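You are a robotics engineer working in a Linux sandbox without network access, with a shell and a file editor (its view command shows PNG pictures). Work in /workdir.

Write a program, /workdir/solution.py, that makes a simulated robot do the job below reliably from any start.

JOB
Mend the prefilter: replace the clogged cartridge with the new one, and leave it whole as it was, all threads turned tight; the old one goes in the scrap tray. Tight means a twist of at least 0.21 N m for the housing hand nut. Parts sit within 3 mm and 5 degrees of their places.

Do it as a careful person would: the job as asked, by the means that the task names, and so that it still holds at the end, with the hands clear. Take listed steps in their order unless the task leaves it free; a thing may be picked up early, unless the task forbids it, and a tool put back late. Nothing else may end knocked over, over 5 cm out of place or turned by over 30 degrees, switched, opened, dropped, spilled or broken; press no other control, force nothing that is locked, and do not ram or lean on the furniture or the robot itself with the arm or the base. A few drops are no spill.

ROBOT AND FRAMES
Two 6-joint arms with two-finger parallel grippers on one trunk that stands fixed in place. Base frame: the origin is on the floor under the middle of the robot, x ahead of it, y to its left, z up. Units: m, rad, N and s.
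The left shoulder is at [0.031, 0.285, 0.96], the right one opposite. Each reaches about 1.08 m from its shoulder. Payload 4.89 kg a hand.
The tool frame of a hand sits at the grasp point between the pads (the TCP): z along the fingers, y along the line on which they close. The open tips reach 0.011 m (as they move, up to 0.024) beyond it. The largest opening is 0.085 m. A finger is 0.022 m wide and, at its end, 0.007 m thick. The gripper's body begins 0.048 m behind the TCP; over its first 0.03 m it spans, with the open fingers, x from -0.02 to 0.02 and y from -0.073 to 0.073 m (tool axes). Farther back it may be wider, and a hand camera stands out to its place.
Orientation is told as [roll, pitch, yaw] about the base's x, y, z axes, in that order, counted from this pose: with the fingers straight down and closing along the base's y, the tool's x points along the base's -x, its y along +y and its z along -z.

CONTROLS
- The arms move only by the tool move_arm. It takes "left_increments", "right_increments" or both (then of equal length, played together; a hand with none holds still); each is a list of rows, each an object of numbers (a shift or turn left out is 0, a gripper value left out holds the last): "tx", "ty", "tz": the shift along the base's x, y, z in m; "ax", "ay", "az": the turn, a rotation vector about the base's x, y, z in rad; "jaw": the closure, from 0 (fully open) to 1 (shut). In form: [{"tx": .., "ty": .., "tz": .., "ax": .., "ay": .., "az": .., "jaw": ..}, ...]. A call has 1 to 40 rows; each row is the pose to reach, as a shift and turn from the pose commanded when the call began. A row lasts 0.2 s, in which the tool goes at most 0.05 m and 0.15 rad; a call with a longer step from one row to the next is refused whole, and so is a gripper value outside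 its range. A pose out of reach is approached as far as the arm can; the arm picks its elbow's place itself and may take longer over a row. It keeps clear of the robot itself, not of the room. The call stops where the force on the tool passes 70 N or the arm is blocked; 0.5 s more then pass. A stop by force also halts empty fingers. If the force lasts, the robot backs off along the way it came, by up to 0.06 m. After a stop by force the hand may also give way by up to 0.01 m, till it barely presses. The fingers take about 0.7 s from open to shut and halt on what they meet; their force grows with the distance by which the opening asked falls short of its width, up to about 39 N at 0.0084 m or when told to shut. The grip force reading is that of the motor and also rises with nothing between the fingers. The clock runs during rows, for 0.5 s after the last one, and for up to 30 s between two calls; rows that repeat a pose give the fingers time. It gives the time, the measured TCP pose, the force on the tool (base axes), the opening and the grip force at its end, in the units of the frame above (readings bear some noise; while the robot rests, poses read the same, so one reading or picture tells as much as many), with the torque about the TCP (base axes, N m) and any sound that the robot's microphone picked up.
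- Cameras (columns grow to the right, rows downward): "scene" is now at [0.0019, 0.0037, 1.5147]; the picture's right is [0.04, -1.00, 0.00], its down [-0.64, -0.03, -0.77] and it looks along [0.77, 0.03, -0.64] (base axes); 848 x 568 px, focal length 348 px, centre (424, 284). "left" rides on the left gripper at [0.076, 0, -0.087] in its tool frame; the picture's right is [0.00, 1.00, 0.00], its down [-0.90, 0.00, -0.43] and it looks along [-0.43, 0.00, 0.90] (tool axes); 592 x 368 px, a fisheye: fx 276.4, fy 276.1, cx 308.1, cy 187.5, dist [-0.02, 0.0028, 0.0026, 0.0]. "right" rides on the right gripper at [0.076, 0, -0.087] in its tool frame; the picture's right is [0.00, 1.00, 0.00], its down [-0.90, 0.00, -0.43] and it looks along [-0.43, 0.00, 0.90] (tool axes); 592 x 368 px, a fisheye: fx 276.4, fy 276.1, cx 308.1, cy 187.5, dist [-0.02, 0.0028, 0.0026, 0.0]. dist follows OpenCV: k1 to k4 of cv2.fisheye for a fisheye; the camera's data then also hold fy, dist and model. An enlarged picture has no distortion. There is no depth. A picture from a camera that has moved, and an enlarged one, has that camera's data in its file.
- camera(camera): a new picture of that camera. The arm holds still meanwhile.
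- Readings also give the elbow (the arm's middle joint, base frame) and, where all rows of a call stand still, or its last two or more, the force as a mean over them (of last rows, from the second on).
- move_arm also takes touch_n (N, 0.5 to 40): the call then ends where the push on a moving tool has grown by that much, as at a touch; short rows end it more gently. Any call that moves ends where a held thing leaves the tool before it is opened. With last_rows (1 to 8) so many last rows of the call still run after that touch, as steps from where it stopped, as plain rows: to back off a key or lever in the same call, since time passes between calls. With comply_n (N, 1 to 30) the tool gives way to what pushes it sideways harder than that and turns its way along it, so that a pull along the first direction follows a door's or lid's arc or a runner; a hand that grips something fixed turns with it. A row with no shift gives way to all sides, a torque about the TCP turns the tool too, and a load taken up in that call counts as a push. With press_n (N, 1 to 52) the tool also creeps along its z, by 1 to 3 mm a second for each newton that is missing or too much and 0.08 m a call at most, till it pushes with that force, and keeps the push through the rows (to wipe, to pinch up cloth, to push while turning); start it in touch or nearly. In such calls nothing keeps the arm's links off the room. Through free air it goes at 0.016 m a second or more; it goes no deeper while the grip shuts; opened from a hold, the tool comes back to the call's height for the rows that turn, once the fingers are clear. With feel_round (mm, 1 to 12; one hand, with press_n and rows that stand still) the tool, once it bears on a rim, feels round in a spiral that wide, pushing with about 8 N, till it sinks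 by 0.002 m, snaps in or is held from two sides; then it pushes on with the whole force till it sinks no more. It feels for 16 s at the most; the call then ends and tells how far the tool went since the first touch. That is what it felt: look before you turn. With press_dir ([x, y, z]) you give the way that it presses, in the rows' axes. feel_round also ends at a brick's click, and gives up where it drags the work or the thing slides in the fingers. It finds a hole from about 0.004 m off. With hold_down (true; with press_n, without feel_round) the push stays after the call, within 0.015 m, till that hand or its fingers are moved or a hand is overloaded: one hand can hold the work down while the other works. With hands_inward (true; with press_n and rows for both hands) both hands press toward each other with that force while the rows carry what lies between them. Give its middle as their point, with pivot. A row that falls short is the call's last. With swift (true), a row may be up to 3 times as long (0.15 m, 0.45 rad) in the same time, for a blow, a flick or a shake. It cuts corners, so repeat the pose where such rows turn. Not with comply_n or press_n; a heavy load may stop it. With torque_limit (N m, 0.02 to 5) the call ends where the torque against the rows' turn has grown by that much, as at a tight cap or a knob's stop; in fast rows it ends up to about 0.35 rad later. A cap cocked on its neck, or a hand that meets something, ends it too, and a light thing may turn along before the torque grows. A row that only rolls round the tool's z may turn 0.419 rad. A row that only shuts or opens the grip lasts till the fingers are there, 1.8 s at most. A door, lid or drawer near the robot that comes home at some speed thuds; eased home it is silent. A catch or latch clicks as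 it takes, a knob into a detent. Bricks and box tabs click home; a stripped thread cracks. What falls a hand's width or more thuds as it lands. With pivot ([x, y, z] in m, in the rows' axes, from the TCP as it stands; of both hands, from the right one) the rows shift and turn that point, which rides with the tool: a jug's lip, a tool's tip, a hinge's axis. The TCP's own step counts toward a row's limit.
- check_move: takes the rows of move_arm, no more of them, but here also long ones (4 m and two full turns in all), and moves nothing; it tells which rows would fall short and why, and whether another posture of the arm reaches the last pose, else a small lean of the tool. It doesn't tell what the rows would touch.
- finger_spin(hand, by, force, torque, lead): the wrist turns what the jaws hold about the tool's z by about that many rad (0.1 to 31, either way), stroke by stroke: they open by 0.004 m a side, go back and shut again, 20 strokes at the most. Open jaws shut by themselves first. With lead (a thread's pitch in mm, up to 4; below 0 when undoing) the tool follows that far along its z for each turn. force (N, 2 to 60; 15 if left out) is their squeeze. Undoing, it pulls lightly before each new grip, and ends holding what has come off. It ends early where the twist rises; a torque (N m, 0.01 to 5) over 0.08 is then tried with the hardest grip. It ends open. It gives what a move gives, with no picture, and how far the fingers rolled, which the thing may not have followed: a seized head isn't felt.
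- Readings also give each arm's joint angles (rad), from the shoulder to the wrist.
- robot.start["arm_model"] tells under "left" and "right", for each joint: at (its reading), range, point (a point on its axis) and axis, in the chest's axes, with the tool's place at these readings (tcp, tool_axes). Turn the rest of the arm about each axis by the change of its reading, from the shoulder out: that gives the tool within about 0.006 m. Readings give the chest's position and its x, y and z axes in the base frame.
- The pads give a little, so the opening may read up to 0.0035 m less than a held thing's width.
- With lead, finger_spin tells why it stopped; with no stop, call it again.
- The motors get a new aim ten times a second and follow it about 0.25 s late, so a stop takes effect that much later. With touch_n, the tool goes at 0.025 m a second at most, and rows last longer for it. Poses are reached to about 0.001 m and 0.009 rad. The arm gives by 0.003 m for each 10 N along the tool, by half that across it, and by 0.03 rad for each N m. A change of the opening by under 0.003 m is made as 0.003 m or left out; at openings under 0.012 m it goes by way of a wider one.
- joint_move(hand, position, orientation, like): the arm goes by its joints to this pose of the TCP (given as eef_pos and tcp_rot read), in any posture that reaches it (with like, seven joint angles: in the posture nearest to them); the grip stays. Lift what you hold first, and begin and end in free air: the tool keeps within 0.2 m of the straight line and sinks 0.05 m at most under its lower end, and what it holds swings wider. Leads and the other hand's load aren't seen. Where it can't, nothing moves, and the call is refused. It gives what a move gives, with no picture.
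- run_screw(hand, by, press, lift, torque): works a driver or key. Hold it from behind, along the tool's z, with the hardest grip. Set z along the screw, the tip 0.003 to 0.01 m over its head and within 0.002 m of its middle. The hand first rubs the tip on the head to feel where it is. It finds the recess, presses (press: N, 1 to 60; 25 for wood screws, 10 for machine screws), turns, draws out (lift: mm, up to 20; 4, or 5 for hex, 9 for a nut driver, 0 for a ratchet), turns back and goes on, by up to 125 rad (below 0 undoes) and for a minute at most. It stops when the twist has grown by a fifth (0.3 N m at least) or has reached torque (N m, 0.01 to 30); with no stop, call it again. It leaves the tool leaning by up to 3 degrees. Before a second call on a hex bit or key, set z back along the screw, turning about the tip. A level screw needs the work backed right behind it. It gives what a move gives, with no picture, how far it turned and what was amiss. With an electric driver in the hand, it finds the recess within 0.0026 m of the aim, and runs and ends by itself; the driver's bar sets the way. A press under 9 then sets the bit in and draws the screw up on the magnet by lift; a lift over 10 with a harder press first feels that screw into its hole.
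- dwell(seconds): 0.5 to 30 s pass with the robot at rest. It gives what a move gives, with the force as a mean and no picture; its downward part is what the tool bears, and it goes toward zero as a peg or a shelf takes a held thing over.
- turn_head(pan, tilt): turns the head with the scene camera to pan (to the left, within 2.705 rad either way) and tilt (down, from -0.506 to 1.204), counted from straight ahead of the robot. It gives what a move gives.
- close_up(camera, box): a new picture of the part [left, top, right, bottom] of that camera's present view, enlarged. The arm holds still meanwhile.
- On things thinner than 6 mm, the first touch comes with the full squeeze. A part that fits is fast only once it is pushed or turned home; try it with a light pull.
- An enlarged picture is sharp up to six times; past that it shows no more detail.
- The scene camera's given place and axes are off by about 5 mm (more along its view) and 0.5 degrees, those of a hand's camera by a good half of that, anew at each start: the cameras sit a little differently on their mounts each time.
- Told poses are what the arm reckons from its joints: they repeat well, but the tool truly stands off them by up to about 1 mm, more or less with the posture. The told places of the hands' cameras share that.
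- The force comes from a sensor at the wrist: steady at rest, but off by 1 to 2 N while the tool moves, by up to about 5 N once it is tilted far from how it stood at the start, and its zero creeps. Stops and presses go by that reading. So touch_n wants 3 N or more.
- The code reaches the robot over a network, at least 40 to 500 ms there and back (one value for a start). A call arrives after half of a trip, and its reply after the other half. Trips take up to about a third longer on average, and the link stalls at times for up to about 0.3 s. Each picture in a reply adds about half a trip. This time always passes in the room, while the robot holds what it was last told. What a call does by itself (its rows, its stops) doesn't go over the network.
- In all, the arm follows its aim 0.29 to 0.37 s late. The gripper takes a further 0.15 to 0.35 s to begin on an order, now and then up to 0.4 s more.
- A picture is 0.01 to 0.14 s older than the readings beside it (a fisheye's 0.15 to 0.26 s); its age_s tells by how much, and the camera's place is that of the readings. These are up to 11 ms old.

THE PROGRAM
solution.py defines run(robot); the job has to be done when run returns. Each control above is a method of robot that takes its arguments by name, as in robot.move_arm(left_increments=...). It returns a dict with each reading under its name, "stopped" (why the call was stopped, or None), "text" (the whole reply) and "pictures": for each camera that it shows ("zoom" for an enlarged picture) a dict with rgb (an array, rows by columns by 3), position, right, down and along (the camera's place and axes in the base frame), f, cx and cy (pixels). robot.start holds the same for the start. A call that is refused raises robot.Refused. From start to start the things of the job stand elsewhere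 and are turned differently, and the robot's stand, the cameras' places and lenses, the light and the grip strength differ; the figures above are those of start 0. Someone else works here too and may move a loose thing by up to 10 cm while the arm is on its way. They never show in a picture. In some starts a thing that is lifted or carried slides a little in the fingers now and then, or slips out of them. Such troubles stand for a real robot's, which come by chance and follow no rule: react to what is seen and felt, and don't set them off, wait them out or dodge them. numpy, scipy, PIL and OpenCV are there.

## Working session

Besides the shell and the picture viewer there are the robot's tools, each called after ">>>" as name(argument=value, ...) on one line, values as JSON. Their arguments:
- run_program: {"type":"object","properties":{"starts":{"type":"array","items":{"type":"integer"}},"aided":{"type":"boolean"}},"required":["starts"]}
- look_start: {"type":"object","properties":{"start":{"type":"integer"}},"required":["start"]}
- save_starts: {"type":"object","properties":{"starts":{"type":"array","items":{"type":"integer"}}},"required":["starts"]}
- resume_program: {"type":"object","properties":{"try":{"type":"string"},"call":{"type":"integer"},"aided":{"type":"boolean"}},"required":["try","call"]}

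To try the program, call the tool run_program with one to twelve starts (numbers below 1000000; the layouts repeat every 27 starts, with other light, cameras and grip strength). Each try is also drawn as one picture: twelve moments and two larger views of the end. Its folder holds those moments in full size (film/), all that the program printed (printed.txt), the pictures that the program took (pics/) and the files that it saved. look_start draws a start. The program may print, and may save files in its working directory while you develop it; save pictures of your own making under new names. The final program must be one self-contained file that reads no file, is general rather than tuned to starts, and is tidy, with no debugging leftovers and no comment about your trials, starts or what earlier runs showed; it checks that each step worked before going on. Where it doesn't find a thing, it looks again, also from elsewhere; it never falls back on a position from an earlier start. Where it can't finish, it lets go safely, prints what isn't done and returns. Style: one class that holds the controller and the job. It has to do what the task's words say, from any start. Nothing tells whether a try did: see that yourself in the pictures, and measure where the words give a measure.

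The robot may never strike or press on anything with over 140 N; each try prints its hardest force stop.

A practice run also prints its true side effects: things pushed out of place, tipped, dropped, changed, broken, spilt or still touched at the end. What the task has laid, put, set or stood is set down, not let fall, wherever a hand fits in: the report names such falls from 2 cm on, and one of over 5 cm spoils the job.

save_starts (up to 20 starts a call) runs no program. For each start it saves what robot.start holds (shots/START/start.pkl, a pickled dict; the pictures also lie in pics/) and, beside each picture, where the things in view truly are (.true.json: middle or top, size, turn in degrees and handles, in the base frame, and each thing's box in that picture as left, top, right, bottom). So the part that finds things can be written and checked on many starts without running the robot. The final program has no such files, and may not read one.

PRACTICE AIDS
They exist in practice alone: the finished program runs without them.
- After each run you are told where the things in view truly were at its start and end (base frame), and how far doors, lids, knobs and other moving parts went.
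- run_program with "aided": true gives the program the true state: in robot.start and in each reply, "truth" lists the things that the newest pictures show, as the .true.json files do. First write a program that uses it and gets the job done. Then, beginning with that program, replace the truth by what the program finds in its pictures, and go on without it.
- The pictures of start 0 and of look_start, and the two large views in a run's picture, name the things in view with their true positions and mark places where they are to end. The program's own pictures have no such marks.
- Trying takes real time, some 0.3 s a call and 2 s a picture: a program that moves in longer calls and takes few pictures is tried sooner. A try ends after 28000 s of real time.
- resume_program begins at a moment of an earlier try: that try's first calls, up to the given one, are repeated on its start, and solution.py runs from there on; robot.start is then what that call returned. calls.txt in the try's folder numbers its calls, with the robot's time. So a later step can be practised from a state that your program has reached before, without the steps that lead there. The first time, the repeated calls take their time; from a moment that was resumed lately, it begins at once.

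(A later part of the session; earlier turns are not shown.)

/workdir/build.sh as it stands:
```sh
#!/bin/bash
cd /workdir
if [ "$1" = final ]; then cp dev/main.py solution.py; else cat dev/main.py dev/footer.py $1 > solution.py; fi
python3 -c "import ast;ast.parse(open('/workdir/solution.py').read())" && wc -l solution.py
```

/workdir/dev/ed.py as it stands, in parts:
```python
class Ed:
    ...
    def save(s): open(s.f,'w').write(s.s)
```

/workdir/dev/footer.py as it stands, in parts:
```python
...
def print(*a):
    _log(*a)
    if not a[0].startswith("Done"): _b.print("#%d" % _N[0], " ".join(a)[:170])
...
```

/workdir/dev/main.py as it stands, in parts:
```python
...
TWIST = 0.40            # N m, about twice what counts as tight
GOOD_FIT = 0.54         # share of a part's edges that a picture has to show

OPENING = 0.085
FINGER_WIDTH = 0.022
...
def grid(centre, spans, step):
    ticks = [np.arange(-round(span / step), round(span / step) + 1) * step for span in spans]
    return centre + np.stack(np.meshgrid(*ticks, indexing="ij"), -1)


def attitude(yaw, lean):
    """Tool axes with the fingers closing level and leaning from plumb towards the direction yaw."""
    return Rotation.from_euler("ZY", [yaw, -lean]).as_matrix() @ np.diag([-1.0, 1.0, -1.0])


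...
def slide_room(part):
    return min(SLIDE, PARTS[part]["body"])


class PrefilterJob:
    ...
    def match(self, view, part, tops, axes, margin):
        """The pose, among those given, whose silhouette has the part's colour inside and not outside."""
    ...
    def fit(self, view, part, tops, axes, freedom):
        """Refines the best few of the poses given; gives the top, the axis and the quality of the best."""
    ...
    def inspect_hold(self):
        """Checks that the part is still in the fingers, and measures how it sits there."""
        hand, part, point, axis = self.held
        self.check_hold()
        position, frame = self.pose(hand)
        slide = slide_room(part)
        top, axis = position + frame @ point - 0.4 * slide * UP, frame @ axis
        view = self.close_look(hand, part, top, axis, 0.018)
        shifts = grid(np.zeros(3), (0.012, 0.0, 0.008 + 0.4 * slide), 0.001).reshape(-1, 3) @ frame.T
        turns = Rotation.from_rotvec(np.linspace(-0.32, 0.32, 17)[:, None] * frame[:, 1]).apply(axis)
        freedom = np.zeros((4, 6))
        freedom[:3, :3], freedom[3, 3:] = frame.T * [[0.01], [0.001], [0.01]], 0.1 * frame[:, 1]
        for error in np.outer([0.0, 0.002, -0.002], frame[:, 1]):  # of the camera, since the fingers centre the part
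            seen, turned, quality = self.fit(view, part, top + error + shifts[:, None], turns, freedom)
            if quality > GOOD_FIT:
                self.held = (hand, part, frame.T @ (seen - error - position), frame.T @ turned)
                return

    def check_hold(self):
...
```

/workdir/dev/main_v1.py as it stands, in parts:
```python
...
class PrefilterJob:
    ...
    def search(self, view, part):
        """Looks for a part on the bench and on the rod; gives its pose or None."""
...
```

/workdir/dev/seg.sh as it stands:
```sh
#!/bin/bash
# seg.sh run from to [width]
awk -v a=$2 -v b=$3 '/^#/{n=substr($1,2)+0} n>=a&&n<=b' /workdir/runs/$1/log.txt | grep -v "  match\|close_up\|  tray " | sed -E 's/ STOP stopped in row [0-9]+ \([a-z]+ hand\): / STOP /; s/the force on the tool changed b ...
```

```bash
cd /workdir && for r in runs/040_*; do echo "$r done=$(grep -c '^Done' $r/log.txt) tight=$(grep -c 'rose to the torque' $r/log.txt) leant=$(grep -c -i 'leant' $r/log.txt) notdone=$(grep -c 'Not done' $r/log.txt)"; done; bash dev/seg.sh 040_start162 64 100 170; echo; bash dev/seg.sh 040_start158 208 256 170
```

```text
runs/040_start148 done=9 tight=2 leant=0 notdone=0
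runs/040_start149 done=9 tight=2 leant=0 notdone=0
runs/040_start150 done=9 tight=2 leant=0 notdone=0
runs/040_start151 done=9 tight=2 leant=0 notdone=0
runs/040_start152 done=9 tight=2 leant=0 notdone=0
runs/040_start153 done=9 tight=2 leant=0 notdone=0
runs/040_start154 done=9 tight=2 leant=0 notdone=0
runs/040_start155 done=9 tight=2 leant=0 notdone=0
runs/040_start156 done=9 tight=2 leant=0 notdone=0
runs/040_start157 done=9 tight=2 leant=0 notdone=0
runs/040_start158 done=9 tight=2 leant=0 notdone=0
runs/040_start162 done=9 tight=2 leant=0 notdone=0
#64 139.7 unscrew>regrip>set_jaws R p[0.8507,-0.01,0.8862] r[0.002,0.007,-2.374] F[2.3,-1.8,1.0] Tz-0.02 w0.0307
#65 144.1 lift>unscrew>sweep R p[0.8502,-0.0106,0.887] r[0.005,0.005,3.03] F[0.0,-2.8,-3.0] Tz-0.03 w0.0301
#66 148.9 regrip>roll_to>sweep R p[0.8501,-0.0099,0.8889] r[-0.003,0.002,-2.379] F[0.8,0.7,0.4] Tz0.0 w0.0448
#67 150.3 unscrew>regrip>go R p[0.8502,-0.01,0.8869] r[0.003,-0.005,-2.368] F[-0.2,0.2,0.5] Tz-0.01 w0.0448
#68 151.9 unscrew>regrip>set_jaws R p[0.8505,-0.0103,0.8871] r[0.004,-0.005,-2.37] F[2.0,-1.1,1.3] Tz-0.04 w0.0307
#69 156.3 lift>unscrew>sweep R p[0.8502,-0.0101,0.8897] r[0.002,0.002,3.032] F[0.3,0.3,0.5] Tz0.0 w0.0307
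#70 157.8 lift>unscrew>feel_to R p[0.8504,-0.01,0.9036] r[0.002,0.002,3.032] F[0.6,1.1,0.5] Tz-0.02 w0.0307
#71 159.4 lift>rise>go R p[0.8504,-0.0099,0.9236] r[0.002,0.002,3.032] F[0.3,-0.2,0.0] Tz-0.04 w0.0307
#72 165.3 carry>travel>go R p[0.8506,-0.0099,0.9233] r[-0.002,0.002,0.714] F[0.7,0.5,-0.7] Tz-0.02 w0.0307
#73 170.7 carry>travel>go R p[0.8651,-0.2555,0.9244] r[0.007,-0.005,0.416] F[0.1,0.5,0.3] Tz0.0 w0.0307
#74 176.6 carry>descend>feel_to R p[0.8654,-0.2558,0.8013] r[0.007,-0.003,0.416] F[-0.4,0.8,1.0] Tz0.01 w0.0304
     fit hand nut [0.8618, -0.2573, 0.7979] axis [0.052, 0.015] q 0.50 moved [-3.3, -1.5, 8.8] 
     fit hand nut [0.8703, -0.2518, 0.7849] axis [-0.103, -0.053] q 0.58 moved [6.0, 2.3, -4.2] 
#76 179.9 set_down>line_up>go R p[0.8613,-0.2569,0.7967] r[-0.007,0.11,0.413] F[0.3,0.0,-0.2] Tz0.0 w0.0304
#77 182.1 park>set_down>feel_to R p[0.8613,-0.2571,0.7686] r[-0.007,0.11,0.413] F[0.0,0.8,1.5] Tz0.03 w0.0296 STOP touch
Could not yet undo the hand nut: the hand nut does not come to rest where it should
#78 185.9 put_away>rise>go R p[0.8613,-0.2573,0.9238] r[-0.007,0.11,0.413] F[-0.5,0.8,-0.1] Tz0.01 w0.0296
#80 187.7 carry>travel>go R p[0.8612,-0.256,0.9244] r[0.003,0.117,0.211] F[-0.5,0.8,-0.1] Tz-0.01 w0.0296
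#81 193.3 carry>descend>feel_to R p[0.8612,-0.256,0.8107] r[0.003,0.117,0.211] F[0.1,0.4,0.1] Tz0.0 w0.0296
     fit hand nut [0.8611, -0.2563, 0.8014] axis [0.047, 0.007] q 0.46 moved [-4.2, -0.8, 12.1] 
     fit hand nut [0.8654, -0.2539, 0.7937] axis [-0.009, -0.005] q 0.60 moved [0.5, -0.4, 4.4] 
#83 196.6 set_down>line_up>go R p[0.8603,-0.2561,0.7965] r[-0.004,0.127,0.21] F[0.1,0.5,-0.3] Tz0.04 w0.0296
#84 198.8 park>set_down>feel_to R p[0.8604,-0.2561,0.7686] r[-0.004,0.127,0.21] F[0.7,1.5,1.3] Tz0.04 w0.0296 STOP touch
Could not yet put the hand nut down: the hand nut does not come to rest where it should
#85 202.6 put_away>rise>go R p[0.86,-0.256,0.9239] r[-0.004,0.127,0.21] F[0.0,0.3,-0.3] Tz-0.02 w0.0296
#87 204.2 carry>travel>go R p[0.8607,-0.2561,0.9236] r[-0.004,0.127,0.21] F[0.7,0.6,0.2] Tz0.01 w0.0296
#88 209.7 carry>descend>feel_to R p[0.8609,-0.2548,0.8106] r[-0.004,0.127,0.21] F[0.4,0.4,0.6] Tz0.01 w0.0296
     fit hand nut [0.8599, -0.256, 0.8028] axis [0.094, 0.024] q 0.46 moved [-5.5, -1.2, 13.6] 
     fit hand nut [0.8605, -0.2544, 0.8018] axis [0.106, 0.027] q 0.74 moved [-4.5, -1.6, 12.6] 
#90 213.0 set_down>line_up>go R p[0.8637,-0.2553,0.7885] r[0.005,0.016,0.211] F[0.3,0.4,0.5] Tz0.01 w0.0296
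#91 215.0 park>set_down>feel_to R p[0.8649,-0.2543,0.7679] r[0.005,0.016,0.211] F[0.3,0.1,1.8] Tz0.01 w0.0296 STOP touch
#92 216.4 set_down>release>set_jaws R p[0.8649,-0.2543,0.7679] r[0.005,0.018,0.211] F[0.5,-0.2,1.2] Tz-0.01 w0.0504
#93 219.0 travel>rise>go R p[0.8647,-0.2545,0.9239] r[0.005,0.018,0.211] F[0.0,0.0,-0.1] Tz0.0 w0.0504
#94 222.8 rest>travel>go R p[0.5096,-0.3898,1.1194] r[0.0,-0.002,0.002] F[0.9,0.5,0.6] Tz-0.03 w0.0504
     fit hand nut [0.8643, -0.2522, 0.7597] axis [0.0, 0.0] q 0.83 moved [2.2, 0.6, 0.0] 
     fit new cartridge [0.8767, -0.1671, 0.8047] axis [0.0, 0.0] q 0.72 moved [2.5, -1.3, 0.0] 
Done: undo the hand nut
     fit housing [0.8502, -0.0097, 0.8527] axis [0.0, 0.0] q 0.78 moved [0.0, 0.1, -20.0] 
     fit hand nut [0.8643, -0.2523, 0.7597] axis [0.0, 0.0] q 0.83 moved [2.2, 0.5, 0.0] 

#208 411.0 approach>descend>feel_to R p[0.8807,-0.3214,0.7667] r[0.002,0.0,0.0] F[0.1,0.3,1.3] Tz0.01 w0.0508
     fit hand nut [0.8807, -0.3212, 0.7587] axis [0.0, 0.0] q 0.82 moved [0.2, 0.0, 0.1] 
#210 412.6 put_on>approach>go R p[0.8806,-0.3214,0.7668] r[0.002,0.0,0.0] F[0.3,0.3,1.3] Tz0.0 w0.0508
#211 414.1 put_on>lift>set_jaws R p[0.8806,-0.3215,0.7668] r[0.002,0.0,0.0] F[0.2,0.1,1.7] Tz0.01 w0.0297
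#212 415.6 put_on>lift>feel_to R p[0.8803,-0.3215,0.7813] r[0.002,0.0,0.0] F[-0.2,-0.2,-0.1] Tz0.0 w0.0297
#213 419.0 lift>rise>go R p[0.8805,-0.3215,0.9234] r[0.002,0.0,0.0] F[-0.1,-0.4,0.6] Tz-0.01 w0.0297
#214 422.8 carry>travel>go R p[0.8565,-0.117,0.923] r[-0.007,-0.002,0.243] F[0.4,0.6,0.8] Tz-0.01 w0.0 STOP the held thing left the tool; the commanded pose is now th ['h
Could not yet screw the hand nut tight: the hand nut has slipped out of the fingers
#215 424.2 let_go>set_jaws R p[0.8565,-0.1167,0.9232] r[-0.005,-0.002,0.243] F[0.1,0.2,0.6] Tz-0.01 w0.0161
#216 428.1 rest>travel>go R p[0.5095,-0.3903,1.1198] r[-0.002,0.002,0.0] F[-0.1,0.4,0.3] Tz0.0 w0.0161
     fit hand nut [0.8506, -0.0595, 0.8664] axis [0.134, 0.155] q 0.29 moved [0.7, 0.8, -24.6] 
     fit hand nut [1.0723, -0.2923, 0.759] axis [0.0, 0.0] q 0.53 moved [0.3, -1.1, -0.0] 
     fit hand nut [1.0676, -0.2898, 0.7592] axis [-0.547, 0.368] q 0.48 moved [1.6, 1.4, -0.0] 
     fit hand nut [0.8144, -0.0283, 0.7592] axis [0.551, -0.477] q 0.52 moved [-11.6, -13.1, -0.0] 
     fit hand nut [0.8058, -0.0954, 0.7592] axis [0.718, -0.011] q 0.65 moved [-8.1, 0.9, -0.0] 
     fit hand nut [1.0665, -0.2923, 0.756] axis [-0.994, 0.069] q 0.43 moved [-2.5, -1.1, 0.0] 
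     fit hand nut [0.8072, -0.0147, 0.756] axis [-0.965, -0.159] q 0.43 moved [-18.7, 0.5, 0.0] 
     fit hand nut [0.8251, -0.1056, 0.756] axis [0.993, -0.121] q 0.36 moved [-9.9, 2.6, 0.0] 
     fit hand nut [1.0836, -0.2955, 0.74] axis [0.0, 0.0] q 0.78 moved [2.6, -1.3, -0.0] 
     fit clogged cartridge [0.8073, 0.136, 0.808] axis [0.0, 0.0] q 0.75 moved [-6.6, -1.8, 0.0] 
#228 442.1 approach>hover>set_jaws R p[0.5096,-0.3903,1.1199] r[-0.002,0.0,-0.003] F[0.1,0.3,0.7] Tz0.0 w0.0508
#229 446.8 hover>travel>go R p[1.0741,-0.2953,0.9226] r[-0.007,-0.798,0.007] F[-2.2,-2.4,0.2] Tz0.28 w0.0508
#230 452.6 hover>descend>feel_to R p[1.0746,-0.2957,0.7993] r[-0.007,-0.797,0.005] F[-2.0,-2.3,0.8] Tz0.28 w0.0508
     fit hand nut [1.0826, -0.2945, 0.7391] axis [0.0, 0.0] q 0.64 moved [-0.9, 1.0, -0.9] 
#232 454.5 stand_up>approach>go R p[1.0727,-0.2947,0.7995] r[0.005,-0.797,-0.003] F[-1.9,-2.8,1.0] Tz0.33 w0.0508
#233 456.8 approach>descend>feel_to R p[1.073,-0.2944,0.7643] r[0.005,-0.797,-0.003] F[-2.3,-2.3,1.1] Tz0.27 w0.0508
     fit hand nut [1.082, -0.2944, 0.7402] axis [0.0, 0.0] q 0.71 moved [-0.6, 0.1, 1.0] 
#235 458.4 stand_up>approach>go R p[1.0731,-0.2944,0.7646] r[0.005,-0.806,-0.003] F[-2.2,-1.9,1.1] Tz0.23 w0.0508
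#236 459.6 stand_up>approach>go R p[1.072,-0.2943,0.7656] r[-0.007,-0.798,0.005] F[-2.3,-2.3,1.0] Tz0.27 w0.0508
#237 461.7 stand_up>lift>set_jaws R p[1.072,-0.2943,0.7656] r[-0.007,-0.798,0.005] F[-2.2,-2.2,1.2] Tz0.25 w0.0315
#238 463.1 stand_up>lift>feel_to R p[1.0723,-0.2943,0.7804] r[-0.007,-0.798,0.005] F[-2.1,-1.8,0.5] Tz0.22 w0.0156
#239 466.6 lift>rise>go R p[1.072,-0.2944,0.9229] r[-0.007,-0.798,0.005] F[-2.1,-2.0,0.1] Tz0.23 w0.0156
Could not yet screw the hand nut tight: the hand nut is not in the fingers
#241 471.8 carry>travel>go R p[0.8525,-0.2081,0.9232] r[-0.003,-0.796,0.112] F[-1.7,-2.1,1.0] Tz0.21 w0.0156
#242 477.6 carry>descend>feel_to R p[0.8522,-0.208,0.7995] r[-0.003,-0.796,0.112] F[-2.0,-1.6,1.3] Tz0.18 w0.0156
Could not yet put the hand nut down: the hand nut is not in the fingers
#243 480.9 put_away>rise>go R p[0.8519,-0.2078,0.9229] r[-0.003,-0.796,0.112] F[-1.8,-1.9,0.2] Tz0.19 w0.0156
#245 482.6 carry>travel>go R p[0.8543,-0.2202,0.9228] r[0.007,-0.798,0.094] F[-2.4,-1.7,0.8] Tz0.17 w0.0156
#246 488.3 carry>descend>feel_to R p[0.8556,-0.2204,0.8001] r[0.007,-0.798,0.094] F[-2.1,-2.5,1.3] Tz0.26 w0.0156
Could not yet put the hand nut down: the hand nut is not in the fingers
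#247 490.1 let_go>put_away>feel_to R p[0.8558,-0.2203,0.7801] r[0.007,-0.798,0.094] F[-2.4,-1.9,1.2] Tz0.22 w0.0156 STOP touch
#248 491.4 let_go>set_jaws R p[0.8557,-0.2204,0.7801] r[0.007,-0.798,0.094] F[-2.2,-1.8,1.0] Tz0.19 w0.0315
#249 493.8 travel>rise>go R p[0.8556,-0.2204,0.9232] r[0.007,-0.798,0.094] F[-2.6,-1.8,0.6] Tz0.16 w0.0315
#250 497.4 rest>travel>go R p[0.51,-0.3907,1.1201] r[0.005,-0.007,-0.002] F[0.0,-0.1,0.1] Tz0.0 w0.0315
     fit hand nut [0.8533, -0.2171, 0.759] axis [0.0, 0.0] q 0.56 moved [0.3, -0.9, -0.0] 
     fit hand nut [0.852, -0.2179, 0.7592] axis [0.504, -0.543] q 0.49 moved [2.0, -1.7, -0.0] 
     fit hand nut [0.8057, -0.0953, 0.7592] axis [0.718, 0.012] q 0.66 moved [-8.2, 0.9, -0.0] 
     fit hand nut [0.8143, -0.0282, 0.7592] axis [0.562, -0.479] q 0.55 moved [-11.6, -12.9, -0.0] 
     fit hand nut [0.8443, -0.2156, 0.756] axis [-0.983, 0.157] q 0.48 moved [-5.7, 0.6, 0.0] 
```

```bash
cd /workdir && grep -E "calibrate " runs/040_start162/log.txt; bash dev/seg.sh 040_start162 8 42 150 | grep -E "fit|calib"; cat > dev/pics.py <<'EOF'
import glob,sys
from PIL import Image
def picmap(run):
    L=[l for l in open('/workdir/runs/%s/log.txt'%run) if l.startswith('#') and ' close_up ' in l]
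    P=sorted(glob.glob('/workdir/runs/%s/pics/*_zoom.png'%run),key=lambda p:int(p.split('/')[-1].split('_')[0]))[-len(L):]
    return {int(l.split()[0][1:]):p for l,p in zip(L,P)}
if __name__=='__main__':
    d=picmap(sys.argv[1]); ims=[Image.open(d[int(k)]).convert('RGB') for k in sys.argv[2:]]
    ims=[i.resize((int(i.width*450/i.height),450)) for i in ims]
    o=Image.new('RGB',(sum(i.width for i in ims),450)); x=0
    for i in ims: o.paste(i,(x,0)); x+=i.width
    o.save('/workdir/v/a.png')
EOF
python3 dev/pics.py 040_start162 75 82 89
```

```text
     calibrate left [-2.36, -1.82, 3.56] base [0.8502, -0.0098, 0.7407]
     calibrate scene [0.08, 12.49, 1.16] base [0.8502, -0.0098, 0.7407]
     calibrate right [2.91, 2.79, -1.64] base [0.8502, -0.0098, 0.7407]
     calibrate right [1.83, 3.3, -0.73] base [0.8502, -0.0098, 0.7407]
     fit housing [0.8514, -0.0113, 0.8499] axis [0.0, 0.0] q 0.62 moved [1.2, -0.5, -4.0] 
     fit hand nut [0.8476, -0.0114, 0.8678] axis [0.0, 0.0] q 0.84 moved [-3.8, -0.0, -1.1] 
     fit hand nut [0.8527, -0.0082, 0.8681] axis [0.0, 0.0] q 0.84 moved [1.3, 3.2, -0.7] 
     calibrate left [-2.36, -1.82, 3.56] base [0.8502, -0.0098, 0.7407]
     calibrate scene [0.08, 12.49, 1.16] base [0.8502, -0.0098, 0.7407]
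     fit hand nut [0.8502, -0.0098, 0.8718] axis [0.0, 0.0] q 0.83 moved [0.0, -0.1, -19.9] 
     fit new cartridge [0.8766, -0.167, 0.8047] axis [0.0, 0.0] q 0.72 moved [2.5, -1.2, 0.0] 
#26 48.5 calibrate_other_hand>travel>go R p[0.8503,-0.0102,0.9231] r[-0.002,-0.08,0.312] F[0.2,-0.3,0.6] Tz-0.01 w0.0851
     fit housing [0.8464, -0.008, 0.8541] axis [0.0, 0.0] q 0.68 moved [-3.7, 1.7, 1.4] 
     calibrate right [2.91, 2.79, -1.64] base [0.8502, -0.0098, 0.7407]
#28 51.0 calibrate_other_hand>descend>feel_to R p[0.8502,-0.009,0.9024] r[-0.002,-0.08,0.312] F[-0.1,-0.1,0.8] Tz0.0 w0.0851
     fit hand nut [0.8511, -0.0089, 0.8709] axis [0.0, 0.0] q 0.83 moved [0.9, 0.8, -0.8] 
     calibrate right [1.83, 3.3, -0.73] base [0.8502, -0.0098, 0.7407]
     fit hand nut [0.8502, -0.0098, 0.8718] axis [0.0, 0.0] q 0.83 moved [0.0, -0.0, -19.9] 
     fit new cartridge [0.8766, -0.167, 0.8047] axis [0.0, 0.0] q 0.73 moved [2.5, -1.3, 0.0] 
     fit hand nut [0.8503, -0.0097, 0.8718] axis [0.0, 0.0] q 0.83 moved [0.1, 0.0, -0.0] 
     fit hand nut [0.8501, -0.0098, 0.8719] axis [0.0, 0.0] q 0.85 moved [-0.1, -0.1, 0.2] 
```

View /workdir/v/a.png

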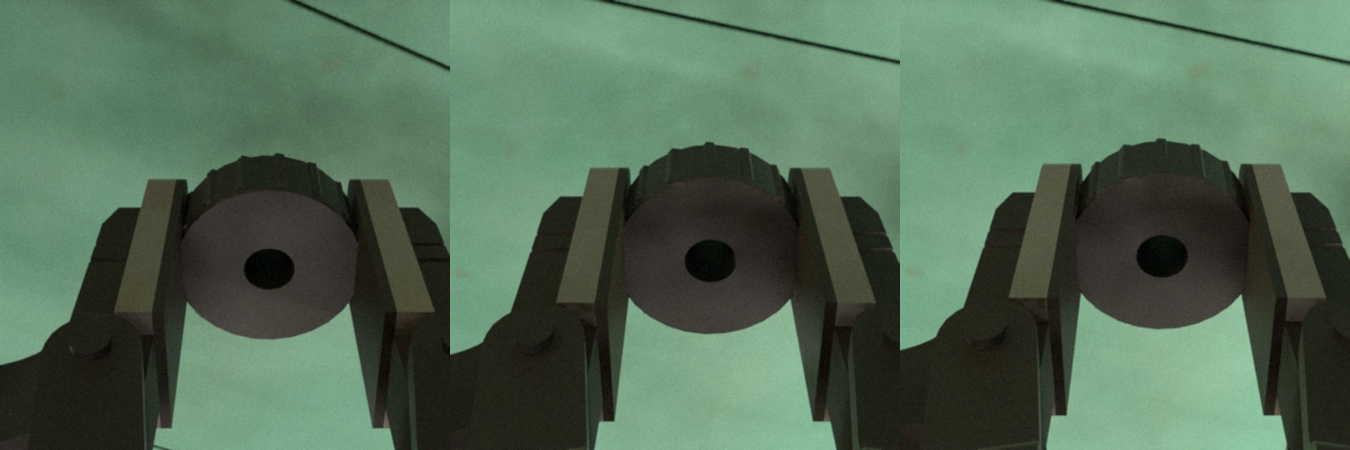

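```bash
cd /workdir && cat > dev/t_hold2.py <<'EOF'
import sys,json,re,glob,numpy as np,time,pickle
from PIL import Image
from scipy.spatial.transform import Rotation
from multiprocessing import Pool
sys.path.insert(0,'dev')
import main as M
from pics import picmap
import cv2; cv2.setNumThreads(1)
def load(p):
    v=json.load(open(p[:-4]+'.json')); v={k:(np.array(x) if isinstance(x,list) and k!='dist' else x) for k,x in v.items()}
    v['rgb']=np.array(Image.open(p).convert('RGB')); return v
def cases(run):
    L=open('runs/%s/log.txt'%run).read().split('\n'); d=picmap(run); err={}; out=[]; seen=set()
    for i,l in enumerate(L):
        m=re.search(r'calibrate (\w+) (\[.*?\]) base (\[.*?\])',l)
        if m: err[m[1]]=np.array(eval(m[2]))*1e-3; base=np.array(eval(m[3]))
        if 'inspect_hold' in l and 'close_up' in l:
            m=re.match(r'\s+fit (.*?) (\[.*?\]) axis (\[.*?\]) q (\S+) moved (\[.*?\])',L[i+1])
            pm=re.search(r' ([LR]) p(\[.*?\]) r(\[.*?\])',L[i-1])
            if not pm or np.abs(eval(m[3])).max()>0.2: continue
            hand='left' if pm[1]=='L' else 'right'
            fr=Rotation.from_euler('xyz',eval(pm[3])).as_matrix()@M.attitude(0,0)
            out.append((run,l.split()[0],m[1],d[int(l.split()[0][1:])],fr,err[hand].copy(),base,np.array(eval(m[2]))-np.array(eval(m[5]))*1e-3,np.array(eval(m[2])),float(m[4])))
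    return out
def one(c):
    run,n,part,p,fr,err,base,mean,res,q=c
    J=M.PrefilterJob.__new__(M.PrefilterJob); J.base=base
    v=load(p); v['position']=v['position']-fr@err
    slide=M.slide_room(part)
    shifts=M.grid(np.zeros(3),(0.012,0.0,0.008+0.4*slide),0.001).reshape(-1,3)@fr.T
    turns=Rotation.from_rotvec(np.linspace(-0.32,0.32,17)[:,None]*fr[:,1]).apply(M.UP)
    F=np.zeros((4,6)); F[:3,:3],F[3,3:]=fr.T*[[0.01],[0.001],[0.01]],0.1*fr[:,1]
    out=[]
    for y in np.arange(-3,3.1,1.0):
        t0=time.process_time(); t,a,q=J.fit(v,part,mean+y*1e-3*fr[:,1]+shifts[:,None],turns,F)
        out.append((y,fr.T@(t-mean)*1e3,a,q,time.process_time()-t0))
    return run,n,part,out
if __name__=='__main__':
    C=sum([cases(r.split('/')[1]) for r in sorted(glob.glob('runs/040_*')+glob.glob('runs/038_*'))],[])
    C=[c for k,c in enumerate(C) if c[2]==M.NUT or k%4==0 or c[0]=='040_start162']
    print(len(C),flush=True)
    pickle.dump(Pool(2).map(one,C),open('v/hold.pkl','wb'))
EOF
OMP_NUM_THREADS=1 OPENBLAS_NUM_THREADS=1 timeout 570 python3 dev/t_hold2.py
```

```text
78
```

```bash
cd /workdir && ls -la v/hold.pkl && python3 - <<'EOF'
import pickle,numpy as np
R=pickle.load(open('v/hold.pkl','rb'))
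print('time',np.mean([o[4] for r in R for o in r[3]]))
wrong=[];right=[]
for run,n,part,out in R:
    b=max(out,key=lambda o:o[3])
    s=''
    for o in out:
        d=np.linalg.norm(o[1]-b[1]); ok=d<1.5
        (right if ok else wrong).append(o[3]); s+=' %.2f%s'%(o[3],' ' if ok else '*' if d>3 else '+')
    print(run[4:],n,part[:8].ljust(8),s,'y %.1f'%b[1][1])
print(np.percentile(wrong,[50,90,99,100]),np.percentile(right,[0,1,10,50]))
EOF
```

```text
-rw-r--r-- 1 agent agent 92459 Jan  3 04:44 v/hold.pkl
time 0.8915453117582425
start135 #73 hand nut  0.28* 0.39* 0.82  0.82  0.40* 0.31* 0.24* y -0.5
start135 #189 housing   0.46* 0.60+ 0.78  0.78  0.57* 0.52* 0.47* y -0.4
start135 #213 hand nut  0.32* 0.37+ 0.83  0.83  0.45* 0.35* 0.32* y -0.2
start136 #74 hand nut  0.37* 0.43* 0.51* 0.86  0.58  0.43* 0.38* y 0.0
start136 #127 clogged   0.47* 0.48* 0.52* 0.77  0.77  0.52* 0.53* y 0.7
start136 #205 hand nut  0.38* 0.42* 0.51* 0.85  0.52* 0.41* 0.37* y 0.1
start137 #162 clogged   0.42* 0.45* 0.67  0.75  0.75  0.51* 0.40* y 0.3
start137 #286 hand nut  0.35* 0.50* 0.58* 0.82  0.46+ 0.39* 0.32* y -0.1
start137 #316 hand nut  0.29* 0.37* 0.82  0.83  0.53* 0.33* 0.32* y -0.1
start138 #74 hand nut  0.30+ 0.39* 0.81  0.81  0.44* 0.34* 0.30* y -0.3
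start138 #157 new cart  0.39* 0.44* 0.75  0.75  0.41* 0.37* 0.36* y -0.6
start138 #229 hand nut  0.32* 0.43* 0.82  0.82  0.41* 0.35* 0.28* y -0.6
start138 #232 hand nut  0.26* 0.30* 0.38+ 0.83  0.83  0.46* 0.32* y 0.7
start139 #76 hand nut  0.30* 0.30* 0.45* 0.83  0.83  0.33* 0.26* y 0.2
start139 #181 housing   0.46* 0.55* 0.79  0.82  0.59+ 0.50* 0.51* y -0.2
start139 #205 hand nut  0.32* 0.37* 0.87  0.87  0.48* 0.31* 0.26* y -0.3
start141 #77 hand nut  0.37* 0.43* 0.62* 0.82  0.47* 0.40* 0.37* y -0.2
start141 #130 clogged   0.46* 0.52* 0.74  0.74  0.75  0.53* 0.51* y 0.1
start141 #209 hand nut  0.36* 0.40* 0.49* 0.81  0.51* 0.44* 0.39* y 0.0
start142 #75 hand nut  0.31* 0.36* 0.51* 0.82  0.67* 0.36* 0.28* y 0.1
start142 #192 housing   0.46* 0.51* 0.68  0.75  0.71  0.51* 0.47* y -0.2
start142 #216 hand nut  0.29* 0.32* 0.46  0.83  0.83  0.38* 0.35* y 0.2
start143 #78 hand nut  0.31* 0.34* 0.50* 0.80  0.55* 0.44* 0.37* y 0.0
start143 #183 new cart  0.33* 0.38* 0.71  0.71  0.45* 0.38* 0.34* y -0.3
start143 #236 hand nut  0.35* 0.39* 0.76  0.76  0.47* 0.36* 0.33* y -0.3
start144 #77 hand nut  0.35* 0.40* 0.47* 0.83  0.83  0.38* 0.38* y 0.1
start144 #102 housing   0.47* 0.52* 0.61+ 0.80  0.80  0.58* 0.47* y 0.3
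start144 #207 hand nut  0.32* 0.37* 0.48* 0.85  0.64+ 0.41* 0.39* y 0.2
start145 #74 hand nut  0.33* 0.37* 0.42* 0.79  0.79  0.35* 0.36* y 0.3
start145 #153 new cart  0.34* 0.39* 0.66  0.67  0.66  0.44* 0.33* y 0.1
start145 #215 hand nut  0.30* 0.35* 0.50* 0.84  0.84  0.43* 0.34* y 0.1
start146 #111 housing   0.40* 0.46* 0.52* 0.81  0.81  0.54* 0.42* y 0.5
start146 #253 hand nut  0.26* 0.33* 0.39* 0.80  0.79  0.41* 0.30* y 0.4
start147 #75 hand nut  0.31* 0.34* 0.39* 0.84  0.84  0.39* 0.30* y 0.3
start147 #154 new cart  0.30* 0.41* 0.40* 0.76  0.76  0.43* 0.36* y 0.3
start147 #205 hand nut  0.36* 0.36* 0.67* 0.87  0.56* 0.37* 0.34* y -0.1
start148 #76 hand nut  0.25* 0.32* 0.48* 0.86  0.70+ 0.35* 0.35* y 0.2
start148 #101 housing   0.47* 0.55* 0.82  0.82  0.58+ 0.47* 0.42* y -0.3
start148 #208 hand nut  0.23* 0.33* 0.68  0.82  0.64+ 0.36* 0.29* y 0.1
start149 #77 hand nut  0.31* 0.32* 0.58* 0.80  0.79  0.32+ 0.29* y 0.1
start149 #157 new cart  0.33* 0.33* 0.73  0.74  0.74  0.42* 0.32* y -0.1
start149 #207 hand nut  0.27* 0.31* 0.47* 0.82  0.82  0.36+ 0.32* y 0.2
start150 #76 hand nut  0.36* 0.45* 0.54* 0.79  0.49* 0.45* 0.40* y -0.0
start150 #101 housing   0.50* 0.57* 0.79  0.79  0.78  0.49* 0.46* y -0.0
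start150 #209 hand nut  0.37* 0.41* 0.61* 0.81  0.54  0.42* 0.41* y 0.0
start151 #74 hand nut  0.39* 0.42* 0.55* 0.81  0.81  0.46* 0.42* y 0.1
start151 #156 new cart  0.37* 0.45* 0.72  0.72  0.52* 0.39* 0.38* y -0.1
start151 #210 hand nut  0.39* 0.39* 0.46* 0.83  0.82  0.45* 0.39* y 0.2
start152 #75 hand nut  0.31* 0.35* 0.66+ 0.84  0.65+ 0.35* 0.30* y -0.1
start152 #186 housing   0.47* 0.54* 0.77  0.76  0.56* 0.51* 0.44* y -0.1
start152 #211 hand nut  0.29* 0.35* 0.48  0.84  0.50* 0.31* 0.32* y 0.0
start153 #75 hand nut  0.34+ 0.45* 0.80  0.80  0.44* 0.32* 0.31* y -0.3
start153 #130 clogged   0.43* 0.61  0.79  0.78  0.45* 0.42* 0.41* y -0.9
start153 #209 hand nut  0.36* 0.36* 0.50  0.84  0.84  0.40* 0.35* y 0.3
start154 #74 hand nut  0.31* 0.37* 0.61* 0.79  0.48* 0.35+ 0.30* y -0.1
start154 #193 housing   0.48* 0.52* 0.82  0.82  0.81  0.51* 0.42* y -0.2
start154 #218 hand nut  0.29* 0.43* 0.82  0.82  0.47* 0.34* 0.29* y -0.3
start155 #74 hand nut  0.33* 0.37* 0.44* 0.77  0.65+ 0.39* 0.39* y 0.1
start155 #125 clogged   0.35* 0.38* 0.44* 0.78  0.79  0.57  0.43* y 0.7
start155 #205 hand nut  0.34* 0.37* 0.52+ 0.77  0.57* 0.45* 0.37* y -0.0
start156 #78 hand nut  0.26* 0.35* 0.38* 0.83  0.60+ 0.36* 0.31* y 0.2
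start156 #183 housing   0.49* 0.51* 0.71  0.72  0.72  0.49* 0.44* y 0.2
start156 #208 hand nut  0.30* 0.31* 0.43* 0.77  0.77  0.35* 0.26* y 0.2
start157 #74 hand nut  0.30* 0.36* 0.49* 0.78  0.78  0.43* 0.28* y 0.4
start157 #126 clogged   0.44* 0.52* 0.79  0.80  0.80  0.45* 0.43* y 0.2
start157 #317 hand nut  0.29* 0.34* 0.71+ 0.85  0.85  0.37* 0.29* y 0.1
start158 #75 hand nut  0.33* 0.40* 0.78  0.78  0.43* 0.31* 0.28* y -0.3
start158 #165 new cart  0.30* 0.36* 0.68  0.69  0.67  0.34* 0.32* y -0.1
start158 #323 hand nut  0.54+ 0.60+ 0.64+ 0.68  0.62  0.56* 0.49* y -0.2
start158 #351 hand nut  0.29* 0.34* 0.75  0.76  0.40+ 0.33+ 0.28* y -0.2
start162 #75 hand nut  0.36* 0.39* 0.42* 0.53* 0.80  0.52* 0.47* y 1.0
start162 #82 hand nut  0.39* 0.36* 0.39* 0.46  0.74  0.60* 0.50* y 1.1
start162 #89 hand nut  0.32* 0.37* 0.40* 0.45+ 0.75  0.58* 0.46* y 1.3
start162 #115 housing   0.47* 0.48* 0.53* 0.78  0.81  0.61* 0.49* y 0.8
start162 #142 clogged   0.41* 0.49* 0.77  0.78  0.77  0.41* 0.38* y -0.3
start162 #171 new cart  0.33* 0.40* 0.46* 0.69  0.68  0.51* 0.37* y 0.4
start162 #196 housing   0.47* 0.47* 0.52* 0.78  0.79  0.59+ 0.49* y 0.8
start162 #221 hand nut  0.37* 0.36* 0.41* 0.73  0.82  0.51* 0.42* y 0.8
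[0.39818452 0.53527285 0.65936644 0.70523033] [0.46219031 0.472946   0.68030083 0.78948093]
```

```bash
cd /workdir && python3 - <<'EOF'
p='dev/main.py'; s=open(p).read()
def rep(a,b):
    global s
    assert s.count(a)==1,a
    s=s.replace(a,b)
rep('''        for error in np.outer([0.0, 0.002, -0.002], frame[:, 1]):  # of the camera, since the fingers centre the part
            seen, turned, quality = self.fit(view, part, top + error + shifts[:, None], turns, freedom)
            if quality > GOOD_FIT:
                self.held = (hand, part, frame.T @ (seen - error - position), frame.T @ turned)
                return
''','''        best = GOOD_FIT
        for aside in np.outer([0.0, 0.001, -0.001, 0.002, -0.002], frame[:, 1]):
            seen, turned, quality = self.fit(view, part, top + aside + shifts[:, None], turns, freedom)
            if quality > best:
                best, self.held = quality, (hand, part, frame.T @ (seen - position), frame.T @ turned)
            if best > SURE_FIT:
                break
''')
rep('''GOOD_FIT = 0.54         # share of a part's edges that a picture has to show
''','''GOOD_FIT = 0.54         # share of a part's edges that a picture has to show
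SURE_FIT = 0.75         # with this share, no better fit is sought
''')
open(p,'w').write(s)
EOF
bash dev/seg.sh 040_start158 256 360 150 | grep -v -E "rest>|set_jaws|fit clogged|q 0\.[0-5]" | head -90
```

```text
     fit hand nut [0.8616, -0.2192, 0.74] axis [0.0, 0.0] q 0.79 moved [-0.4, 0.1, -0.0] 
#262 514.0 hover>travel>go R p[0.8516,-0.2199,0.9228] r[-0.004,-0.794,0.108] F[-2.2,-1.9,0.9] Tz0.19 w0.0504
#263 519.9 hover>descend>feel_to R p[0.8527,-0.2202,0.7995] r[-0.004,-0.794,0.108] F[-2.4,-2.0,0.8] Tz0.21 w0.0504
     fit hand nut [0.8645, -0.2197, 0.7393] axis [0.0, 0.0] q 0.64 moved [3.0, -0.6, -0.7] 
#265 521.9 stand_up>approach>go R p[0.8547,-0.2202,0.7995] r[-0.006,-0.803,0.11] F[-2.2,-1.9,1.1] Tz0.2 w0.0504
#266 524.2 approach>descend>feel_to R p[0.8551,-0.2211,0.7639] r[-0.006,-0.803,0.11] F[-1.6,-1.9,1.2] Tz0.21 w0.0504
     fit hand nut [0.8635, -0.2199, 0.7401] axis [0.0, 0.0] q 0.66 moved [-1.0, -0.2, 0.8] 
#268 525.8 stand_up>approach>go R p[0.8538,-0.221,0.7651] r[-0.006,-0.803,0.11] F[-1.4,-1.9,0.8] Tz0.21 w0.0504
#270 529.1 stand_up>lift>feel_to R p[0.8539,-0.2211,0.7796] r[-0.005,-0.799,0.108] F[-2.0,-2.4,0.4] Tz0.24 w0.0297
#271 532.5 lift>rise>go R p[0.8538,-0.2212,0.9228] r[-0.005,-0.799,0.108] F[-2.2,-2.0,0.3] Tz0.18 w0.0297
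#272 537.4 carry>travel>go R p[0.8821,-0.2803,0.9231] r[0.002,0.768,1.466] F[0.4,-2.0,-2.5] Tz-0.03 w0.0297
#273 543.2 carry>descend>feel_to R p[0.882,-0.281,0.7999] r[0.002,0.768,1.466] F[0.6,-2.2,-1.9] Tz-0.05 w0.0297
#275 545.5 set_down>line_up>go R p[0.8823,-0.281,0.7855] r[-0.005,0.74,1.461] F[0.7,-2.3,-1.7] Tz-0.07 w0.0297
#276 547.3 park>set_down>feel_to R p[0.8823,-0.2806,0.7651] r[-0.005,0.74,1.461] F[0.6,-2.6,0.0] Tz-0.08 w0.0297 STOP touch
#278 551.0 travel>rise>go R p[0.8825,-0.2801,0.9227] r[-0.005,0.74,1.461] F[0.6,-2.7,-2.2] Tz-0.08 w0.0504
     fit hand nut [0.8058, -0.0939, 0.7592] axis [0.719, 0.0] q 0.64 moved [-8.2, 2.3, -0.0] 
#293 570.2 viewpoints>travel>go L p[0.7298,0.2196,1.0198] r[0.002,-0.117,0.002] F[-0.9,0.6,-0.3] Tz-0.03 w0.0616
#294  survey>viewpoints>look camera {'camera': 'left'}
     fit hand nut [0.8782, -0.305, 0.756] axis [-0.094, -0.995] q 0.67 moved [1.2, -7.8, 0.0] 
#307 588.9 hover>travel>go R p[0.5103,-0.39,1.1202] r[-0.004,0.002,-1.867] F[0.5,-0.1,0.2] Tz0.0 w0.0504
#308 592.5 hover>travel>go R p[0.8774,-0.3098,0.9232] r[-0.004,0.798,-1.674] F[-0.9,1.0,1.4] Tz-0.13 w0.0504
#309 597.9 hover>descend>feel_to R p[0.8775,-0.3098,0.8128] r[-0.004,0.798,-1.674] F[-1.0,0.4,1.5] Tz-0.12 w0.0504
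     fit hand nut [0.8791, -0.3068, 0.7572] axis [-0.107, -0.994] q 0.76 moved [0.9, -1.8, 1.2] 
#311 603.1 stand_up>approach>go R p[0.8785,-0.3107,0.8131] r[-0.004,0.798,-1.674] F[-0.7,0.6,1.4] Tz-0.1 w0.0504
#312 605.8 approach>descend>feel_to R p[0.879,-0.3117,0.7659] r[-0.004,0.798,-1.674] F[-0.2,1.2,1.4] Tz-0.05 w0.0504
     fit hand nut [0.8795, -0.3068, 0.7558] axis [-0.11, -0.994] q 0.77 moved [0.4, -0.0, -1.4] 
#314 607.6 stand_up>approach>go R p[0.8789,-0.3105,0.765] r[-0.004,0.798,-1.682] F[-0.6,0.9,1.6] Tz-0.1 w0.0504
#315 608.9 stand_up>approach>go R p[0.8788,-0.3115,0.7648] r[0.009,0.798,-1.674] F[-0.3,1.0,1.5] Tz-0.07 w0.0504
#317 612.1 stand_up>lift>feel_to R p[0.8789,-0.3121,0.7796] r[0.007,0.804,-1.676] F[-0.9,0.3,0.9] Tz-0.15 w0.0297
#318 615.6 lift>rise>go R p[0.8789,-0.3123,0.923] r[0.009,0.804,-1.676] F[-0.6,1.0,0.5] Tz-0.12 w0.0297
#319 618.3 carry>travel>go R p[0.8793,-0.3112,0.9231] r[0.004,0.0,-1.684] F[0.2,-0.2,0.2] Tz0.01 w0.0297
#320 622.5 carry>travel>go R p[0.8792,-0.3125,0.9233] r[-0.003,0.0,-0.021] F[-0.1,-0.3,0.2] Tz0.01 w0.0297
#321 625.4 carry>travel>go R p[0.8522,-0.2084,0.923] r[0.002,-0.782,0.099] F[-2.2,-2.5,-0.1] Tz0.27 w0.0297
#322 631.3 carry>descend>feel_to R p[0.8532,-0.2079,0.7977] r[0.002,-0.782,0.099] F[-2.2,-2.1,0.3] Tz0.22 w0.0297
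     fit hand nut [0.8629, -0.2072, 0.7929] axis [-0.016, -0.003] q 0.69 moved [0.7, -0.2, 4.3] 
#324 633.6 set_down>line_up>go R p[0.8524,-0.2082,0.7838] r[0.004,-0.765,0.098] F[-2.5,-2.0,1.2] Tz0.2 w0.0297
#325 635.5 park>set_down>feel_to R p[0.853,-0.2079,0.7644] r[0.002,-0.765,0.098] F[-2.1,-1.8,0.8] Tz0.19 w0.0297 STOP touch
#327 639.2 travel>rise>go R p[0.8523,-0.208,0.9232] r[0.003,-0.764,0.098] F[-2.2,-2.0,-0.3] Tz0.2 w0.0504
     fit hand nut [0.8611, -0.2063, 0.759] axis [0.0, 0.0] q 0.84 moved [5.1, -2.1, -0.0] 
     fit hand nut [0.8643, -0.2071, 0.756] axis [-0.96, 0.228] q 0.64 moved [8.3, -2.9, 0.0] 
#339 655.7 hover>travel>go R p[0.8608,-0.2063,0.9228] r[0.0,0.007,0.094] F[0.1,-0.1,0.0] Tz0.01 w0.0504
#340 661.5 hover>descend>feel_to R p[0.8609,-0.2061,0.7994] r[0.0,0.007,0.094] F[0.0,-0.1,0.6] Tz0.01 w0.0504
     fit hand nut [0.8634, -0.2068, 0.7589] axis [0.0, 0.0] q 0.83 moved [2.3, -0.5, -0.1] 
#342 663.6 put_on>approach>go R p[0.8644,-0.2071,0.7993] r[0.0,-0.005,0.107] F[0.2,0.1,0.0] Tz-0.01 w0.0504
#343 665.7 approach>descend>feel_to R p[0.8633,-0.207,0.7668] r[0.0,-0.005,0.107] F[0.6,-0.2,0.5] Tz0.02 w0.0504
     fit hand nut [0.8634, -0.2068, 0.7589] axis [0.0, 0.0] q 0.84 moved [0.1, 0.0, 0.1] 
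#345 667.3 put_on>approach>go R p[0.8633,-0.207,0.7669] r[0.0,0.003,0.106] F[0.2,0.0,0.0] Tz0.01 w0.0504
#347 670.6 put_on>lift>feel_to R p[0.8632,-0.2071,0.7823] r[0.0,0.003,0.106] F[0.2,-0.5,-0.3] Tz-0.01 w0.0297
#348 674.0 lift>rise>go R p[0.8629,-0.2069,0.9234] r[0.0,0.003,0.106] F[0.6,0.0,-1.6] Tz-0.01 w0.0297
#349 677.7 carry>travel>go R p[0.8505,-0.0605,0.9224] r[0.0,0.004,0.312] F[-0.2,-0.3,-0.6] Tz-0.01 w0.0297
#350 679.1 carry>descend>feel_to R p[0.8491,-0.06,0.908] r[0.0,0.004,0.312] F[0.1,0.1,0.2] Tz0.01 w0.0297
     fit hand nut [0.8495, -0.0601, 0.8998] axis [0.004, 0.001] q 0.76 moved [0.3, -0.1, 4.2] 
#352 681.3 slide_on>line_up>go R p[0.8492,-0.0602,0.9077] r[-0.002,-0.005,0.312] F[0.1,-0.6,-0.2] Tz0.0 w0.0297
#353 683.1 put_on>slide_on>feel_to R p[0.8498,-0.0604,0.8866] r[-0.002,-0.003,0.312] F[1.4,0.0,0.6] Tz0.0 w0.0297 STOP touch
#355 687.4 regrip>roll_to>sweep R p[0.85,-0.0604,0.887] r[0.0,-0.005,2.976] F[0.5,-0.5,0.3] Tz-0.01 w0.0444
#356 688.6 screw_down>regrip>go R p[0.8499,-0.0604,0.8871] r[-0.002,0.004,2.965] F[0.8,-0.5,0.1] Tz-0.01 w0.0444
#358 694.9 put_on>screw_down>sweep R p[0.85,-0.0603,0.8861] r[-0.002,0.003,-2.433] F[0.8,0.0,2.9] Tz0.03 w0.0315
#359 699.2 regrip>roll_to>sweep R p[0.8495,-0.0602,0.8852] r[0.0,0.002,2.977] F[0.6,0.0,-0.2] Tz0.0 w0.0444
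#360 700.5 screw_down>regrip>go R p[0.8498,-0.0602,0.8868] r[0.0,0.002,2.976] F[0.6,0.1,0.0] Tz0.0 w0.0444
```

```bash
cd /workdir && awk 'length>120' dev/main.py; python3 -m pyflakes dev/main.py 2>&1 | head; cp dev/main.py dev/main_v11.py; ./build.sh
```

```text
python3.13: No module named pyflakes
1266 solution.py
```

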